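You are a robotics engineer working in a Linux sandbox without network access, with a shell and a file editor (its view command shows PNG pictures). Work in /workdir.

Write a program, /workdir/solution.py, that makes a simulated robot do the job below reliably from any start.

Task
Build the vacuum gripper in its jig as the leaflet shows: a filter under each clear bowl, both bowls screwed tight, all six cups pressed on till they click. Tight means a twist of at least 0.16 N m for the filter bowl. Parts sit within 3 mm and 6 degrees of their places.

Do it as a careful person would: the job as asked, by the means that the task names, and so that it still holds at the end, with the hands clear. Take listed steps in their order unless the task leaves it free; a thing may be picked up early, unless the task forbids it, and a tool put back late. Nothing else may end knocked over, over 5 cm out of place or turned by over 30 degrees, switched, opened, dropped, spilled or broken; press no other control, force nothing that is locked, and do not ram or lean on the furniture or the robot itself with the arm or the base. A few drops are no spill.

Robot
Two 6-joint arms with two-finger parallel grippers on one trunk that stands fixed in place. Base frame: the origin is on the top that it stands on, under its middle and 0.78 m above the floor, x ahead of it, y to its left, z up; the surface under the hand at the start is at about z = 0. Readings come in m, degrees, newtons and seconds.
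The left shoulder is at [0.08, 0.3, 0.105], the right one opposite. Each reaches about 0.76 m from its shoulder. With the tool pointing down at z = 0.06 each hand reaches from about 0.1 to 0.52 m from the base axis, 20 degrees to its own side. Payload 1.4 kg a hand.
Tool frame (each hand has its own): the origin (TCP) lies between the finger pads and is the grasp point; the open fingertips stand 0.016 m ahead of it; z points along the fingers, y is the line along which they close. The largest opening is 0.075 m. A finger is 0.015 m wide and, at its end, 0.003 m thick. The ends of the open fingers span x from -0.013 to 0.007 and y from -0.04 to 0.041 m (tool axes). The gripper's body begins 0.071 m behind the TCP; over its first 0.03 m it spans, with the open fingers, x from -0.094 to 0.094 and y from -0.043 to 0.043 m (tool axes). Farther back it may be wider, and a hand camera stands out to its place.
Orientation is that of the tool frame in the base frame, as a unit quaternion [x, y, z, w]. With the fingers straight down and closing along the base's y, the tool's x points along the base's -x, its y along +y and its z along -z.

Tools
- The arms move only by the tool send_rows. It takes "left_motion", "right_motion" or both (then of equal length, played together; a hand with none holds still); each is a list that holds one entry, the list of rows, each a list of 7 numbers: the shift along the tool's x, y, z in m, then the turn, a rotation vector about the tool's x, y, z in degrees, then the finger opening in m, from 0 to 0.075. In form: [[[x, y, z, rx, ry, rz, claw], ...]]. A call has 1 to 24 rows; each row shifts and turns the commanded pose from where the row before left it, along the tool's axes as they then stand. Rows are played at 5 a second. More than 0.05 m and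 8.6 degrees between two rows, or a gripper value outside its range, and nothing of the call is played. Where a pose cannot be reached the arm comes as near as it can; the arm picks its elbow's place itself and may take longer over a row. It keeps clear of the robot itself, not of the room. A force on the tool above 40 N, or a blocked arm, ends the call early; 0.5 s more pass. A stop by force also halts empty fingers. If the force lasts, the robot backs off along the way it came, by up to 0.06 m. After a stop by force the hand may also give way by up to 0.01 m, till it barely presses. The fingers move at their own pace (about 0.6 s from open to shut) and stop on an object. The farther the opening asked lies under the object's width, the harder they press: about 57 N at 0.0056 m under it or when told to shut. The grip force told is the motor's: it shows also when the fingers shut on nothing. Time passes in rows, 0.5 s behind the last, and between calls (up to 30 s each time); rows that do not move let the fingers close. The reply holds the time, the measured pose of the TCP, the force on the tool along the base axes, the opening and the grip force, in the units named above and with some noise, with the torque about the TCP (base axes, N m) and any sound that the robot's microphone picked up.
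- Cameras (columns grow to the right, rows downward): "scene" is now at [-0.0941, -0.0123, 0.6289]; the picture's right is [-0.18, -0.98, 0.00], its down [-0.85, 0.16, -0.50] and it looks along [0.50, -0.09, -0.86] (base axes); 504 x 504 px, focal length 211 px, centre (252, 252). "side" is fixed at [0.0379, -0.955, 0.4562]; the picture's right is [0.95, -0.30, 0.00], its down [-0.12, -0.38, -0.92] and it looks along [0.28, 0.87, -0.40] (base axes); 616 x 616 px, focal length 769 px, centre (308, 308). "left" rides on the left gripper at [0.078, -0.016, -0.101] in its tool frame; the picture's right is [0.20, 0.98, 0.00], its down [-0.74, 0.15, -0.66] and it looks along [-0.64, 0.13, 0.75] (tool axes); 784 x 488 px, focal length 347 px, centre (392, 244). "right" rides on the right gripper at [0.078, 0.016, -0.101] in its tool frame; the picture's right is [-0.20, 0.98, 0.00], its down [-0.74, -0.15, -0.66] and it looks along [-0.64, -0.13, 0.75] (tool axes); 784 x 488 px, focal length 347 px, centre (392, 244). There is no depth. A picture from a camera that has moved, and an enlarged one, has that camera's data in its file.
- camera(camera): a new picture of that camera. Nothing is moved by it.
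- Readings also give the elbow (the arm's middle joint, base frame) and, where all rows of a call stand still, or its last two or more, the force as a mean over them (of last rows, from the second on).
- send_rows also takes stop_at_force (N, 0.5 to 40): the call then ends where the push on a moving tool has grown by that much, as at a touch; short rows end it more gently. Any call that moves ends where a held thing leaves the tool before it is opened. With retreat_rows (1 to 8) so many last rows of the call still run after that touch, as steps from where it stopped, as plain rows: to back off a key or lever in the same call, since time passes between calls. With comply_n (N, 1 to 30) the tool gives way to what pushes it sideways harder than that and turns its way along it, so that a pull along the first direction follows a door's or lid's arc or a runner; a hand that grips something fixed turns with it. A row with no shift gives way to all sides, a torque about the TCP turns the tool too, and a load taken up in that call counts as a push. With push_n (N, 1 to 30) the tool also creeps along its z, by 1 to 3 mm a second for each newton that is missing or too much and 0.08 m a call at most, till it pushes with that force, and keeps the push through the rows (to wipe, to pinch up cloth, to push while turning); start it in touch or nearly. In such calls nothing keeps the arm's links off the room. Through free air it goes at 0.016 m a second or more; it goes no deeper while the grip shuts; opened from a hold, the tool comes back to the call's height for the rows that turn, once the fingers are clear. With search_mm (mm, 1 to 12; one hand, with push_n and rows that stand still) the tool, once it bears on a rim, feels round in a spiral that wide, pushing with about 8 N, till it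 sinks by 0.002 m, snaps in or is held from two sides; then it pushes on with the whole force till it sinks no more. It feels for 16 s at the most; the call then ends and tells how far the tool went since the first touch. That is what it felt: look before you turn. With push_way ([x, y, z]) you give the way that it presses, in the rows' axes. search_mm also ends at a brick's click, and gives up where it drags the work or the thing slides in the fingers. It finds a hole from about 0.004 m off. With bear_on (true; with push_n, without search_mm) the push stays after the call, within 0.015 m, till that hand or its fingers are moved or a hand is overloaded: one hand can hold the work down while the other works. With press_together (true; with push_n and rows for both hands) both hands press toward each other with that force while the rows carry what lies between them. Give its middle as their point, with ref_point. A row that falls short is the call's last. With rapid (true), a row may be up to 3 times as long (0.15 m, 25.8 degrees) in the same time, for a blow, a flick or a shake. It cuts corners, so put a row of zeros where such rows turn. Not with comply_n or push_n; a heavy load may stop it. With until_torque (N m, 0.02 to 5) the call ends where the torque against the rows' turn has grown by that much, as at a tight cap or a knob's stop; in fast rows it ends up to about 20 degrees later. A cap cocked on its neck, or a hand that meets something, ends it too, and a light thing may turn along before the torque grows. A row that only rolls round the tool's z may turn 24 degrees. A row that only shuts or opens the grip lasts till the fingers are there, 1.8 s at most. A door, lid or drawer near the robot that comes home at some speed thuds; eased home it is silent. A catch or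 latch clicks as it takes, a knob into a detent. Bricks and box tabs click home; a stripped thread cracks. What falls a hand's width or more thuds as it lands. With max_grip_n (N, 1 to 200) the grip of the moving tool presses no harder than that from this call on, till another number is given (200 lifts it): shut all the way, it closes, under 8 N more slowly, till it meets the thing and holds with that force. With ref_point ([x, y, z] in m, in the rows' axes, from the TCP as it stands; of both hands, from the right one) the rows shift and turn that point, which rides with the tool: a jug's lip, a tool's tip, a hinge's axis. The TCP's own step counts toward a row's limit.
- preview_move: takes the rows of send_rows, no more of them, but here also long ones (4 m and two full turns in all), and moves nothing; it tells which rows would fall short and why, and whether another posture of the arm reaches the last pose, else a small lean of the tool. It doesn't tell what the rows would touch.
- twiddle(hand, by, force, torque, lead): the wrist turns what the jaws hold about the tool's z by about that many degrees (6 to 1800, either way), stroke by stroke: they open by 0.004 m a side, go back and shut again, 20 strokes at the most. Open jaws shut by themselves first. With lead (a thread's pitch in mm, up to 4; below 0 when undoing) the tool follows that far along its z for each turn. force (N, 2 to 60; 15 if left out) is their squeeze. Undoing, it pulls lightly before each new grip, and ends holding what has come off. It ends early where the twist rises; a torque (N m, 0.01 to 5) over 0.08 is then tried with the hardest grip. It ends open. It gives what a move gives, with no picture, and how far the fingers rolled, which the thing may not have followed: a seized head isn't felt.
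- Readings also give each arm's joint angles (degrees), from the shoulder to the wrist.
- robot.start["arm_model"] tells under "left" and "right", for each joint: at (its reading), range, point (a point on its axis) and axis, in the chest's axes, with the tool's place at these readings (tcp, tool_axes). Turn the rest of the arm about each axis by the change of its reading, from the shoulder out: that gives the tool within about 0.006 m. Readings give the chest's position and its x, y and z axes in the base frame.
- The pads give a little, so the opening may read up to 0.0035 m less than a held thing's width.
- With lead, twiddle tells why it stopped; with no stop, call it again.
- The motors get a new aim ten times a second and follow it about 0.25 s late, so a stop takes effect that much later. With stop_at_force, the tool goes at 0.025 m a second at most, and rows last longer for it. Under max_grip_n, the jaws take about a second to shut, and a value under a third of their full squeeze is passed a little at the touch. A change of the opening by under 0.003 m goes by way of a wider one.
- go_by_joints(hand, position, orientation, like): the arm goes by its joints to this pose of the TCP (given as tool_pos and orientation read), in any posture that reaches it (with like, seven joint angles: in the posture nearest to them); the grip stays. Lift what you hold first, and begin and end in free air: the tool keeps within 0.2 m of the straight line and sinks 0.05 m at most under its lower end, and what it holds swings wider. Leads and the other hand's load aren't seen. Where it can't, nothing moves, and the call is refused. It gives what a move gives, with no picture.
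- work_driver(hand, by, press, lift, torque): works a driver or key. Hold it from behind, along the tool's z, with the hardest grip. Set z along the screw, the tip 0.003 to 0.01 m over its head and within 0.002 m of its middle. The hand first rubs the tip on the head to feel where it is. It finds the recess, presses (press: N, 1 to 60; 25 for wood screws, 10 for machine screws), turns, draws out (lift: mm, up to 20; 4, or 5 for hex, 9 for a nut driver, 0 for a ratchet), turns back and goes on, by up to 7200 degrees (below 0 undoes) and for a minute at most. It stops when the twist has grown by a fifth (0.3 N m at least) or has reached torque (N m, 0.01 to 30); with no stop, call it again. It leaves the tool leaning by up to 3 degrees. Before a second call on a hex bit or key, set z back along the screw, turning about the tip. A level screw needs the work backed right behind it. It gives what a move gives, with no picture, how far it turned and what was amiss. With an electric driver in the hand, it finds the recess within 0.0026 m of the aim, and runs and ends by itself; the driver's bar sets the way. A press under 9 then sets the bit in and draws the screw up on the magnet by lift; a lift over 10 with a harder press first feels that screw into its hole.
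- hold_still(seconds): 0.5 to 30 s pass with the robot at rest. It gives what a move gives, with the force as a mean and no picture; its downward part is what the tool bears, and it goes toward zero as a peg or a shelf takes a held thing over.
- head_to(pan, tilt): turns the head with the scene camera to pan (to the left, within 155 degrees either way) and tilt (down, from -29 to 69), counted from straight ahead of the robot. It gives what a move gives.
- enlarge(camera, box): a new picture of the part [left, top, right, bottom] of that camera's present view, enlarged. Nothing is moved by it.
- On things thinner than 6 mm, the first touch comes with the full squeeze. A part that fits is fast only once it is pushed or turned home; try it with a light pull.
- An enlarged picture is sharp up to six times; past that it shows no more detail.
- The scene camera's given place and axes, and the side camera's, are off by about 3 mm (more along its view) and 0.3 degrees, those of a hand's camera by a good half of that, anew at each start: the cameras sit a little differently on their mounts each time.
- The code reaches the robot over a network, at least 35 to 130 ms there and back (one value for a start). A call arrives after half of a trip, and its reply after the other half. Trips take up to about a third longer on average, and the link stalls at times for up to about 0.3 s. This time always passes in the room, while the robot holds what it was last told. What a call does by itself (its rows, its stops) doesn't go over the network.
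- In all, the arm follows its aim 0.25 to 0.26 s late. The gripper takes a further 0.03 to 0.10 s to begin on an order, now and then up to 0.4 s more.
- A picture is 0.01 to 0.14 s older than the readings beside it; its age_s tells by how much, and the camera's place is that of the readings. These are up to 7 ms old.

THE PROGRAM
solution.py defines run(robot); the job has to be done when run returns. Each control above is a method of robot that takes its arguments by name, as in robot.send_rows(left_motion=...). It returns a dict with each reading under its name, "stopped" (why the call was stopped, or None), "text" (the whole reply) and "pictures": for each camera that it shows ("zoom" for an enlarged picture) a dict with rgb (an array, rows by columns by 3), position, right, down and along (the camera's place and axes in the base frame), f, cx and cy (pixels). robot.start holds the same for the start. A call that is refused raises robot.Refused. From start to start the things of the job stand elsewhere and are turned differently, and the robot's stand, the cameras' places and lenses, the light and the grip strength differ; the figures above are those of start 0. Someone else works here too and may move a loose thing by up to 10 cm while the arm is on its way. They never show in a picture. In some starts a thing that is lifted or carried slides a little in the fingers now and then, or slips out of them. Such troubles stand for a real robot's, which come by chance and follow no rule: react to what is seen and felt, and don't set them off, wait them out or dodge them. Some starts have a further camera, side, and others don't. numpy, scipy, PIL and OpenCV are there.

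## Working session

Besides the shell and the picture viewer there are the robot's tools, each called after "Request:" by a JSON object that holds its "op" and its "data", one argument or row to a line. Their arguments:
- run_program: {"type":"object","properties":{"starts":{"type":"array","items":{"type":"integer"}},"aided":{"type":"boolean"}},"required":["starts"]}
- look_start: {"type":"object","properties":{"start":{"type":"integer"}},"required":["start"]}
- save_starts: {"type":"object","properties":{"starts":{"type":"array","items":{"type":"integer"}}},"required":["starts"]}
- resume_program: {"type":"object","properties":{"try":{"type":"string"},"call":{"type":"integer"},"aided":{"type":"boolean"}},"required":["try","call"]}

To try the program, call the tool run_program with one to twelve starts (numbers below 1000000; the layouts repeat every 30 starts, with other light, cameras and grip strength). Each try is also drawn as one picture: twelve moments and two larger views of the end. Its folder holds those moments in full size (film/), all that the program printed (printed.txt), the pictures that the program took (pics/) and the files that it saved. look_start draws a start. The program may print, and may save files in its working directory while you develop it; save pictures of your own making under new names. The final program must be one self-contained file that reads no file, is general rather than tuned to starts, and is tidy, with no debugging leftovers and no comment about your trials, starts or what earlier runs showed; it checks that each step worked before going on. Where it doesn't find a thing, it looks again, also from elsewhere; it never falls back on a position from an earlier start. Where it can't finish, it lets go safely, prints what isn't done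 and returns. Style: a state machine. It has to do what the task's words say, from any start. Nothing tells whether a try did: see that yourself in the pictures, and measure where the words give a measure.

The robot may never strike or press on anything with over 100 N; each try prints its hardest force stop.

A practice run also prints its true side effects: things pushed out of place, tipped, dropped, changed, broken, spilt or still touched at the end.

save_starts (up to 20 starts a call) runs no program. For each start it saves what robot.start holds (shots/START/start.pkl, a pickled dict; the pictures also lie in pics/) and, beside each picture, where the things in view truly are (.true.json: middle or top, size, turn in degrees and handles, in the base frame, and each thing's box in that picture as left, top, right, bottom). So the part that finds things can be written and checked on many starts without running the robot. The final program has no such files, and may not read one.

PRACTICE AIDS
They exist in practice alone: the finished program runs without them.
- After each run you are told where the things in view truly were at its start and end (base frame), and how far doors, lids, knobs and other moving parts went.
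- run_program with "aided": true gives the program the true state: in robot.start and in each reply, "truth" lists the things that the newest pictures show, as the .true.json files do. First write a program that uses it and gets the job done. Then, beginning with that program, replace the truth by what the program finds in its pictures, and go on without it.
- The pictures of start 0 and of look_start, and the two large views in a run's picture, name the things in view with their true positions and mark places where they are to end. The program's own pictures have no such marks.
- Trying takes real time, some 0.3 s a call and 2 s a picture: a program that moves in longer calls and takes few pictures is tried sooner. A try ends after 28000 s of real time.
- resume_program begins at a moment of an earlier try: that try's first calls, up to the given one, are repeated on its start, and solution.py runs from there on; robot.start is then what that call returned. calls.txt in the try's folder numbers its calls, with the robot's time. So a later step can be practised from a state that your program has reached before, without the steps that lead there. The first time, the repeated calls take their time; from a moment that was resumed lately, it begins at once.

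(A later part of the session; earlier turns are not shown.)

```bash
cd /workdir; cat src/e9.py; tail -75 runs/012_start28/log.txt | cut -c1-190
```

```text
def restore(robot, run, h='right', start=28):
    a = Arm(robot, h, pickle.load(open(f'/workdir/shots/{start}/start.pkl', 'rb')))
    d = pickle.load(open(f'/workdir/runs/{run}/log.pkl', 'rb'))
    a.k.flaws = d['flaws']; a.k.doubt = d['doubt']; a.k._bend(); a.X = d['X']; a.local = d['local']
    a.note(robot.hold_still(seconds=0.5)); a.cmd = d['cmd']; a.grip = 0
    return a, d['Pt']

def run(robot):
    M = frame(None, [0.32, -0.07, 0]); a, Pt = restore(robot, '010_start28')
    try:
        a.fingers(0.05, 4); a.go(shifted(a.T, [0, 0, 0.06])); a.fingers(0.075, 2)
        for seat, kind, z in (((-0.036, 0), 'S', 0.073), ((-0.036, -0.108), 'L', 0.073)):
            for yaw, pit, back in ((40, 10, 0.035), (60, 35, 0.06), (90, 48, 0.07), (20, 40, 0.07), (70, -15, 0.04)):
                R = attitude(yaw * DEG, pit * DEG); a.local = np.eye(4)
                p = carry(M, [*seat, 0.1]) - R[:, 2] * back; p[2] = max(p[2], 0.14)
                try: a.gbj(frame(R, p))
                except Exception as e: print(e); continue
                print(a.sight(M, True))
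                a.shot(carry(inv(a.T) @ M, [*seat, 0.085]), 0.035, tag='cup', kind=kind, seat=seat)
    finally:
        pickle.dump(dict(log=a.log, X=a.X, flaws=a.k.flaws, doubt=a.k.doubt, cmd=a.cmd, local=a.local, Pt=Pt), open('log.pkl', 'wb'))
(array([-0.26, -0.58, -0.65, -0.09,  0.18,  0.36]), np.int64(282))
(array([ 0.74,  0.96, -0.07, -0.13,  0.08,  0.29]), np.int64(192))
(array([ 0.38,  0.39,  0.07, -0.13,  0.08,  0.01]), np.int64(137))
(array([ 1.03, -0.49, -0.12, -0.1 ,  0.1 ,  0.31]), np.int64(294))
unreachable
(array([ 0.43, -0.61,  0.41, -0.15, -0.02,  0.33]), np.int64(173))
(array([ 0.84, -0.26, -0.66,  0.01,  0.14,  0.11]), np.int64(197))
(array([ 0.63, -0.93, -0.85, -0.01, -0.13,  0.35]), np.int64(146))
(array([ 0.53, -0.32, -0.05,  0.03,  0.04,  0.03]), np.int64(239))
unreachable
```

```bash
cd /workdir; grep -l "pitch\|stroke" src/e*.py; cat src/e8.py | cut -c1-220; sed -n 1,60p runs/010_start28/log.txt | cut -c1-170; grep -n -m3 -B8 -A3 snap runs/00[789]_start28/log.txt runs/010_start28/log.txt| cut -c1-190 | head -50
```

```text
src/e2.py
src/e7.py
def run(robot):
    M = frame(None, [0.315, -0.12, 0]); a = Arm(robot, 'right'); out = []
    try:
        calibrate(a, M)
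        S = View(robot.start['pictures']['side'])
        for yaw, pit, w in ((-18, 0, 0.075), (-18, 0, 0.02), (72, -20, 0.075), (72, -20, 0.03), (72, -20, 0.0), (-100, 20, 0.075), (-100, 20, 0.03)):
            a.local = np.eye(4); a.grip = w
            try: a.gbj(frame(attitude(yaw * DEG, pit * DEG), [0.33, -0.25, 0.13] if yaw < 0 else [0.3, -0.3, 0.13]))
            except Exception as e: print(e); continue
            a.fingers(w, 4)
            c = S.px(carry(inv(S.T), carry(a.T, [0, 0, -0.08])))
            p = robot.enlarge(camera='side', box=[int(c[0] - 150), int(max(c[1] - 150, 0)), int(c[0] + 150), int(max(c[1] - 150, 0) + 300)])['pictures']['zoom']
            out.append(dict(pic={**p, 'rgb': cv2.imencode('.png', p['rgb'])[1]}, T=a.T, w=a.w, q=a.q))
    finally:
        pickle.dump(dict(log=a.log, X=a.X, out=out), open('log.pkl', 'wb'))
grip 312.6 [-0.55  0.51 42.72] tilt [ 0.3 -0. ] F [-3.01 -1.77 -0.26] [-0.05 -0.43  0.02] lag [ 2.31  1.72 -0.47] [ 0.3 -0.3  0. ] 0.0302
[-3.05 -0.57 28.43]
turn 16 315.1 [ 0.04  0.55 42.56] tilt [-0.3 -0. ] F [-0.73 -1.95  1.12] [ 0.12  0.25 -0.01] lag [ 1.94  1.69 -2.34] [ 0.2  0.2 -0.8] 0.0301
turn 32 316.5 [ 0.39  0.1  42.49] tilt [-0.3  0.1] F [-0.65 -1.96  0.47] [0.11 0.   0.06] lag [ 1.6   2.1  -2.27] [ 0.3  0.1 -0.9] 0.0301
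turn 48 317.9 [ 0.82 -0.6  42.35] tilt [0.1 0.3] F [ 0.32 -0.08  1.5 ] [ 0.11 -0.07  0.09] lag [ 0.99  2.73 -2.15] [ 0.5 -0.3 -1.1] 0.0301
turn 64 319.2 [ 0.48 -0.62 42.43] tilt [0.1 0.4] F [2.72 0.55 2.12] [0.21 0.08 0.04] lag [ 1.35  2.69 -2.23] [ 0.5 -0.4 -1. ] 0.0301
turn 80 320.6 [ 0.3  -0.83 42.25] tilt [0.2 0.4] F [ 2.49 -0.89  2.23] [ 0.38 -0.08  0.01] lag [ 1.49  2.95 -2.05] [ 0.4 -0.5 -1.2] 0.0301
turn 96 322.0 [ 0.08 -1.28 42.09] tilt [0.4 0.3] F [ 2.22 -1.14  2.41] [ 0.31 -0.1   0.08] lag [ 1.67  3.41 -1.87] [ 0.3 -0.7 -1.2] 0.0301
turn 112 323.4 [-0.42 -1.65 42.11] tilt [0.3 0.7] F [ 1.29 -1.49  2.11] [ 0.27 -0.01  0.  ] lag [ 2.18  3.56 -1.86] [ 0.5 -0.6 -0.7] 0.0301
grip 331.5 [-0.88  0.49 41.3 ] tilt [ 0.1 -0.1] F [2.77 1.94 0.52] [-0.02  0.07 -0.03] lag [-1.38 -1.26  2.35] [ 0.3 -0.1  0.1] 0.0308
[-3.34 -0.59 27.21]
turn 128 334.1 [-0.38 -0.47 41.04] tilt [-0.4 -0.2] F [1.06 0.45 0.37] [0.03 0.18 0.05] lag [-1.72 -0.23  0.61] [ 0.2  0.4 -0.8] 0.0308
turn 144 335.4 [ 0.14 -0.54 40.84] tilt [-0.6 -0.1] F [ 1.14 -0.56  0.1 ] [0.14 0.07 0.03] lag [-2.16 -0.2   0.8 ] [ 0.3  0.4 -0.8] 0.0307
turn 160 336.8 [ 0.15 -0.25 41.03] tilt [-0.7  0.1] F [2.5  0.04 0.9 ] [0.12 0.1  0.04] lag [-2.09 -0.56  0.6 ] [ 0.4  0.4 -0.7] 0.0307
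turn 176 338.2 [ 0.64 -1.07 40.92] tilt [-0.6  0.2] F [2.6  0.96 0.92] [ 0.07 -0.1   0.05] lag [-2.62  0.22  0.71] [ 0.4  0.2 -0.9] 0.0307
turn 192 339.6 [ 0.39 -1.46 40.6 ] tilt [-0.8  0.4] F [4.08 1.26 1.32] [-0.04  0.11  0.1 ] lag [-2.25  0.48  1.03] [ 0.5  0.4 -0.9] 0.0307
turn 208 340.9 [ 0.24 -1.58 40.49] tilt [-0.8  0.8] F [3.5  0.85 0.96] [-0.05  0.07  0.08] lag [-2.1   0.39  1.15] [ 0.8  0.4 -0.5] 0.0307
turn 224 342.3 [-0.29 -1.73 40.44] tilt [-0.5  1.1] F [ 2.08 -0.13  0.13] [ 0.11 -0.15  0.06] lag [-1.68  0.41  1.21] [ 0.9  0.1 -0.7] 0.0307
grip 352.0 [ 0.3   0.29 40.3 ] tilt [0.1 0.1] F [-1.68 -0.75 -0.38] [ 0.02 -0.21  0.04] lag [ 3.3 -0.5  0.4] [ 0.2 -0.3 -0.1] 0.031
[-2.66 -0.49 26.98]
turn 232 354.4 [ 0.78 -0.06 40.14] tilt [-0.1  0.1] F [-2.33 -1.55  0.05] [0.02 0.02 0.02] lag [ 2.83 -0.14 -1.45] [ 0.2 -0.2 -1. ] 0.031
turn 240 355.6 [ 0.98 -0.18 40.05] tilt [-0.2  0.1] F [-1.41 -1.68  0.05] [0.01 0.14 0.01] lag [ 2.68  0.   -1.35] [ 0.1 -0.1 -0.9] 0.031
turn 248 356.8 [ 1.35 -0.46 39.99] tilt [-0.2  0.1] F [-0.78 -0.42  0.01] [-0.05  0.07  0.01] lag [ 2.35  0.3  -1.29] [ 0.1  0.  -0.9] 0.031
turn 256 357.9 [ 1.58 -0.75 39.93] tilt [-0.2  0.2] F [-0.82 -0.88  0.11] [ 0.11 -0.02  0.06] lag [ 2.11  0.54 -1.24] [ 0.2 -0.  -1. ] 0.031
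turn 264 359.1 [ 1.38 -0.55 39.86] tilt [-0.   0.3] F [-1.32 -1.66  0.13] [ 0.07 -0.06  0.06] lag [ 2.23  0.28 -1.18] [ 0.2 -0.2 -0.9] 0.0309
turn 272 360.3 [ 1.62 -0.84 39.88] tilt [0.1 0.4] F [1.94 0.85 1.8 ] [0.06 0.09 0.07] lag [ 1.94  0.54 -1.2 ] [ 0.3 -0.3 -1.1] 0.0309
turn 280 361.4 [ 1.63 -0.94 39.91] tilt [0.2 0.5] F [1.59 0.54 1.15] [0.09 0.03 0.01] lag [ 1.9   0.61 -1.22] [ 0.4 -0.4 -1. ] 0.0309
turn 288 362.6 [ 1.48 -1.16 39.86] tilt [0.5 0.7] F [ 1.53 -0.2   1.43] [ 0.3  -0.17  0.05] lag [ 1.92  0.74 -1.18] [ 0.6 -0.7 -1.1] 0.0309
turn 296 363.8 [ 1.23 -1.57 39.74] tilt [0.5 0.7] F [2.02 0.12 1.18] [0.09 0.01 0.04] lag [ 2.17  1.17 -1.05] [ 0.5 -0.7 -1. ] 0.0309
turn 304 365.0 [ 1.24 -1.52 39.61] tilt [0.4 0.6] F [1.88 0.08 1.61] [0.01 0.09 0.06] lag [ 2.25  1.13 -0.91] [ 0.4 -0.5 -1. ] 0.0309
turn 312 366.1 [ 1.28 -2.02 39.65] tilt [0.5 0.6] F [ 1.75 -0.26  1.31] [ 0.12 -0.05  0.11] lag [ 2.15  1.67 -0.93] [ 0.4 -0.7 -1.3] 0.0309
turn 320 367.3 [ 0.79 -2.15 39.72] tilt [0.7 0.6] F [ 1.16 -0.46  1.75] [ 0.18 -0.14  0.08] lag [ 2.61  1.83 -0.99] [ 0.4 -0.7 -1.5] 0.0309
turn 328 368.5 [ 0.43 -2.02 39.53] tilt [0.5 0.6] F [ 2.34 -0.52  1.91] [0.08 0.16 0.07] lag [ 3.02  1.62 -0.79] [ 0.4 -0.5 -0.9] 0.0309
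turn 336 369.7 [ 0.25 -2.41 39.51] tilt [0.8 0.7] F [ 0.04 -1.12  0.63] [ 0.42 -0.47  0.08] lag [ 3.11  2.03 -0.75] [ 0.5 -0.8 -1.6] 0.0309
grip 379.4 [-0.67  0.15 40.18] tilt [ 0.1 -0.1] F [ 1.85  1.05 -0.06] [ 0.    0.01 -0.03] lag [0.6  0.42 3.38] [ 0.8 -0.6  0.1] 0.0305
[-4.06 -0.63 27.16]
turn 344 381.8 [-0.63  0.38 39.97] tilt [-0.5 -0.2] F [ 1.52 -0.07  0.34] [0.1  0.18 0.07] lag [0.74 0.23 1.59] [ 0.6 -0.2 -0.8] 0.0304
turn 352 382.9 [-0.35 -0.24 39.93] tilt [-0.6 -0.2] F [ 0.74 -0.59 -0.03] [-0.03  0.18  0.  ] lag [0.52 0.89 1.64] [ 0.5 -0.1 -1. ] 0.0304
turn 360 384.1 [-0.19 -0.19 39.88] tilt [-0.8 -0.2] F [ 0.86 -0.42  0.1 ] [0.01 0.19 0.03] lag [0.44 0.82 1.69] [ 0.4 -0.1 -1. ] 0.0302
turn 368 385.3 [-0.07 -0.36 39.82] tilt [-0.8 -0.1] F [ 0.8  -0.48 -0.09] [-0.01  0.07  0.03] lag [0.32 0.94 1.76] [ 0.4 -0.2 -0.9] 0.0302
turn 376 386.5 [-0.03 -0.55 39.85] tilt [-0.6  0.2] F [ 1.52 -0.34 -0.01] [0.18 0.   0.07] lag [0.23 1.03 1.72] [ 0.5 -0.4 -0.8] 0.0302
turn 384 387.6 [-0.14 -0.2  39.66] tilt [-0.6  0.4] F [2.98 0.24 0.01] [0.2  0.02 0.08] lag [0.33 0.6  1.89] [ 0.6 -0.4 -1. ] 0.0302
turn 392 388.8 [-0.26 -0.39 39.58] tilt [-0.5  0.5] F [3.29 0.11 0.23] [ 0.2  -0.03  0.03] lag [0.43 0.71 1.97] [ 0.6 -0.5 -0.9] 0.0302
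turn 400 390.0 [-0.21 -0.63 39.52] tilt [-0.4  0.6] F [ 2.66 -0.1   0.46] [0.27 0.01 0.03] lag [0.34 0.9  2.03] [ 0.6 -0.6 -0.9] 0.0302
turn 408 391.2 [-0.2  -0.87 39.34] tilt [-0.3  0.8] F [ 2.86 -0.08  0.08] [0.24 0.12 0.06] lag [0.3  1.1  2.21] [ 0.6 -0.7 -1.1] 0.0302
turn 416 392.4 [-0.24 -0.52 39.61] tilt [-0.2  0.7] F [ 2.97  0.12 -0.09] [ 0.23 -0.04  0.06] lag [0.32 0.74 1.94] [ 0.4 -0.7 -0.8] 0.0302
turn 424 393.5 [-0.2  -0.86 39.54] tilt [-0.6  0.9] F [3.64 0.01 0.26] [0.42 0.07 0.03] lag [0.44 0.93 2.03] [ 0.5 -0.3 -0.5] 0.0302
turn 432 394.7 [ 0.07 -0.82 39.3 ] tilt [-0.4  1.2] F [ 1.85 -1.2   0.27] [ 0.37 -0.09  0.03] lag [0.11 0.82 2.28] [ 0.6 -0.5 -1. ] 0.0302
turn 440 395.9 [-0.17 -0.93 39.28] tilt [-0.4  1.2] F [ 3.04  0.18 -0.12] [0.23 0.02 0.06] lag [0.35 0.89 2.31] [ 0.5 -0.3 -0.8] 0.0302
turn 448 397.1 [-0.31 -1.15 39.15] tilt [-0.3  1.3] F [ 1.96 -0.49  0.09] [ 0.38 -0.25  0.  ] lag [0.44 1.07 2.46] [ 0.5 -0.4 -0.9] 0.0302
grip 405.2 [ 0.07 -0.28 39.08] tilt [-0.1 -0. ] F [-2.44 -1.7   0.13] [ 0.06 -0.03 -0.03] lag [ 1.32 -1.05 -1.82] [-0.1  0.5  0.1] 0.0306
[-3.75 -0.59 27.15]
turn 456 407.6 [ 0.25 -0.67 38.82] tilt [-0.  -0.1] F [-2.73 -2.23  0.49] [-0.04 -0.3   0.1 ] lag [ 1.03 -0.57 -3.56] [-0.1  0.4 -1. ] 0.0306
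turn 464 408.7 [ 0.4  -0.69 38.73] tilt [-0.2 -0. ] F [-2.42 -1.56  0.76] [-0.01 -0.11  0.06] lag [ 0.95 -0.59 -3.47] [-0.   0.6 -0.8] 0.0306
turn 472 409.9 [ 0.67 -0.34 38.67] tilt [-0.4 -0.1] F [-0.58 -0.54  0.93] [-0.05 -0.01  0.07] lag [ 0.75 -0.91 -3.41] [ 0.   0.8 -1. ] 0.0306
turn 480 411.1 [ 0.75 -0.62 38.66] tilt [-0.2  0. ] F [-0.51 -0.27  1.31] [ 0.05 -0.13  0.12] lag [ 0.64 -0.68 -3.41] [ 0.1  0.6 -0.8] 0.0306
turn 488 412.3 [ 0.56 -0.47 38.62] tilt [-0.   0.2] F [ 0.8  -0.12  1.46] [ 0.14 -0.08  0.06] lag [ 0.74 -0.88 -3.38] [ 0.4  0.4 -0.9] 0.0305
turn 496 413.5 [ 0.84 -0.89 38.67] tilt [0.2 0. ] F [1.9  1.58 2.64] [ 0.   -0.04  0.05] lag [ 0.36 -0.37 -3.43] [ 0.3  0.1 -1.1] 0.0306
turn 504 414.6 [ 1.02 -0.94 38.45] tilt [0.4 0.1] F [1.81 0.74 2.45] [-0.02 -0.05  0.09] lag [ 0.12 -0.35 -3.22] [ 0.4 -0.1 -1.1] 0.0305
turn 512 415.8 [ 0.53 -0.87 38.22] tilt [0.2 0.2] F [2.46 0.55 3.41] [-0.04  0.01  0.08] lag [ 0.71 -0.49 -2.98] [ 0.5  0.1 -0.6] 0.0305
runs/007_start28/log.txt-44-  94.8 [ 0.69  0.59 78.8 ] tilt [-0.7 -0.4] F [1.92 2.7  1.13] lag [-1.14 -0.97  1.66] 0.0226
runs/007_start28/log.txt-45-  96.0 [ 0.82  0.88 77.97] tilt [-0.8 -0.6] F [2.76 2.84 1.44] lag [-1.64 -1.54  0.99] 0.0226
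runs/007_start28/log.txt-46-  97.1 [ 0.96  1.23 76.17] tilt [-0.9 -0.8] F [2.37 2.58 1.45] lag [-2.22 -2.34  1.31] 0.0226
runs/007_start28/log.txt-47-  98.3 [ 0.69  1.14 75.34] tilt [-1.  -0.9] F [2.49 2.56 1.11] lag [-2.47 -2.95  0.65] 0.0226
runs/007_start28/log.txt-48-  99.5 [ 0.73  0.98 73.08] tilt [-1. -1.] F [2.02 2.62 1.54] lag [-2.89 -3.47  1.41] 0.0226
runs/007_start28/log.txt-49-  100.7 [ 0.96  0.78 73.08] tilt [-1.2 -1.1] F [2.47 2.87 2.4 ] lag [-3.49 -3.78 -0.08] 0.0226
runs/007_start28/log.txt-50-  101.8 [ 0.77  0.94 73.01] tilt [-1.4 -1.3] F [2.26 2.79 2.3 ] lag [-3.8  -4.33 -1.49] 0.0226
runs/007_start28/log.txt-51-  103.0 [ 0.62  0.99 72.69] tilt [-1.7 -1.7] F [2.36 3.32 2.82] lag [-3.96 -4.79 -2.64] 0.0226
runs/007_start28/log.txt:52:   !! 104.2 None ['heard: snap']
runs/007_start28/log.txt-53-  104.2 [ 0.87  1.41 71.96] tilt [-1.8 -1.8] F [2.84 3.47 4.21] lag [-4.55 -5.77 -3.4 ] 0.0226
runs/007_start28/log.txt-54-  105.4 [ 1.03  1.62 71.86] tilt [-2.1 -2.1] F [3.51 3.78 5.21] lag [-5.12 -6.7  -4.79] 0.0226
runs/007_start28/log.txt-55-  106.7 [ 1.27  1.65 71.9 ] tilt [-2.3 -2.3] F [3.22 3.44 5.63] lag [-5.88 -7.61 -6.3 ] 0.0226
--
runs/008_start28/log.txt-4-2 [ 0.43 -0.21 84.86] tilt [ 0.1 -0. ] [ 0.5 -0.5  0.1]
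runs/008_start28/log.txt-5-  162.6 [ 1.72  0.96 84.16] tilt [-0.3 -0.2] F [0.69 0.25 1.28] [0.01 0.02 0.02] lag [-0.58  0.61 -2.45] 0.0335
runs/008_start28/log.txt-6-  163.8 [ 1.36  0.74 82.47] tilt [-0.2 -0.2] F [0.43 0.09 1.06] [-0.01  0.04  0.01] lag [-0.24  0.81 -2.76] 0.0335
runs/008_start28/log.txt-7-  165.0 [ 0.98  1.05 81.65] tilt [-0.2 -0.2] F [ 0.61 -0.45  0.92] [-0.01  0.04  0.04] lag [ 0.15  0.49 -3.94] 0.0335
runs/008_start28/log.txt-8-  166.2 [ 0.25  0.67 79.13] tilt [-0. -0.] F [ 0.3  -0.55  0.93] [-0.02  0.01  0.04] lag [ 0.81  0.81 -3.42] 0.0335
runs/008_start28/log.txt-9-  167.4 [ 0.21  0.47 77.09] tilt [0. 0.] F [-0.64 -0.55  0.96] [ 0.    0.04 -0.02] lag [ 0.84  0.99 -3.39] 0.0335
runs/008_start28/log.txt-10-  168.5 [ 0.08  0.51 74.52] tilt [-0.  0.] F [1.   0.35 2.04] [0.02 0.02 0.02] lag [ 1.    0.94 -2.81] 0.0335
runs/008_start28/log.txt-11-  169.7 [ 0.18  0.46 74.36] tilt [-0.  0.] F [ 0.02 -0.39  3.16] [-0.01  0.03  0.01] lag [ 0.91  0.97 -4.65] 0.0335
runs/008_start28/log.txt:12:   !! 170.9 None ['heard: snap']
runs/008_start28/log.txt-13-  170.9 [ 0.27  0.23 73.28] tilt [-0.  0.] F [0.4  0.14 4.49] [-0.01  0.01  0.02] lag [ 0.83  1.21 -5.57] 0.0335
runs/008_start28/log.txt-14-[-3.14 -0.41 28.01] [-3.21 -0.43 28.07]
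runs/008_start28/log.txt-15- up 172.6 [ 0.25  0.14 73.44] tilt [0. 0.] F [-0.62 -0.35  1.42] lag [ 0.83  1.29 -2.74] 0.0335
```

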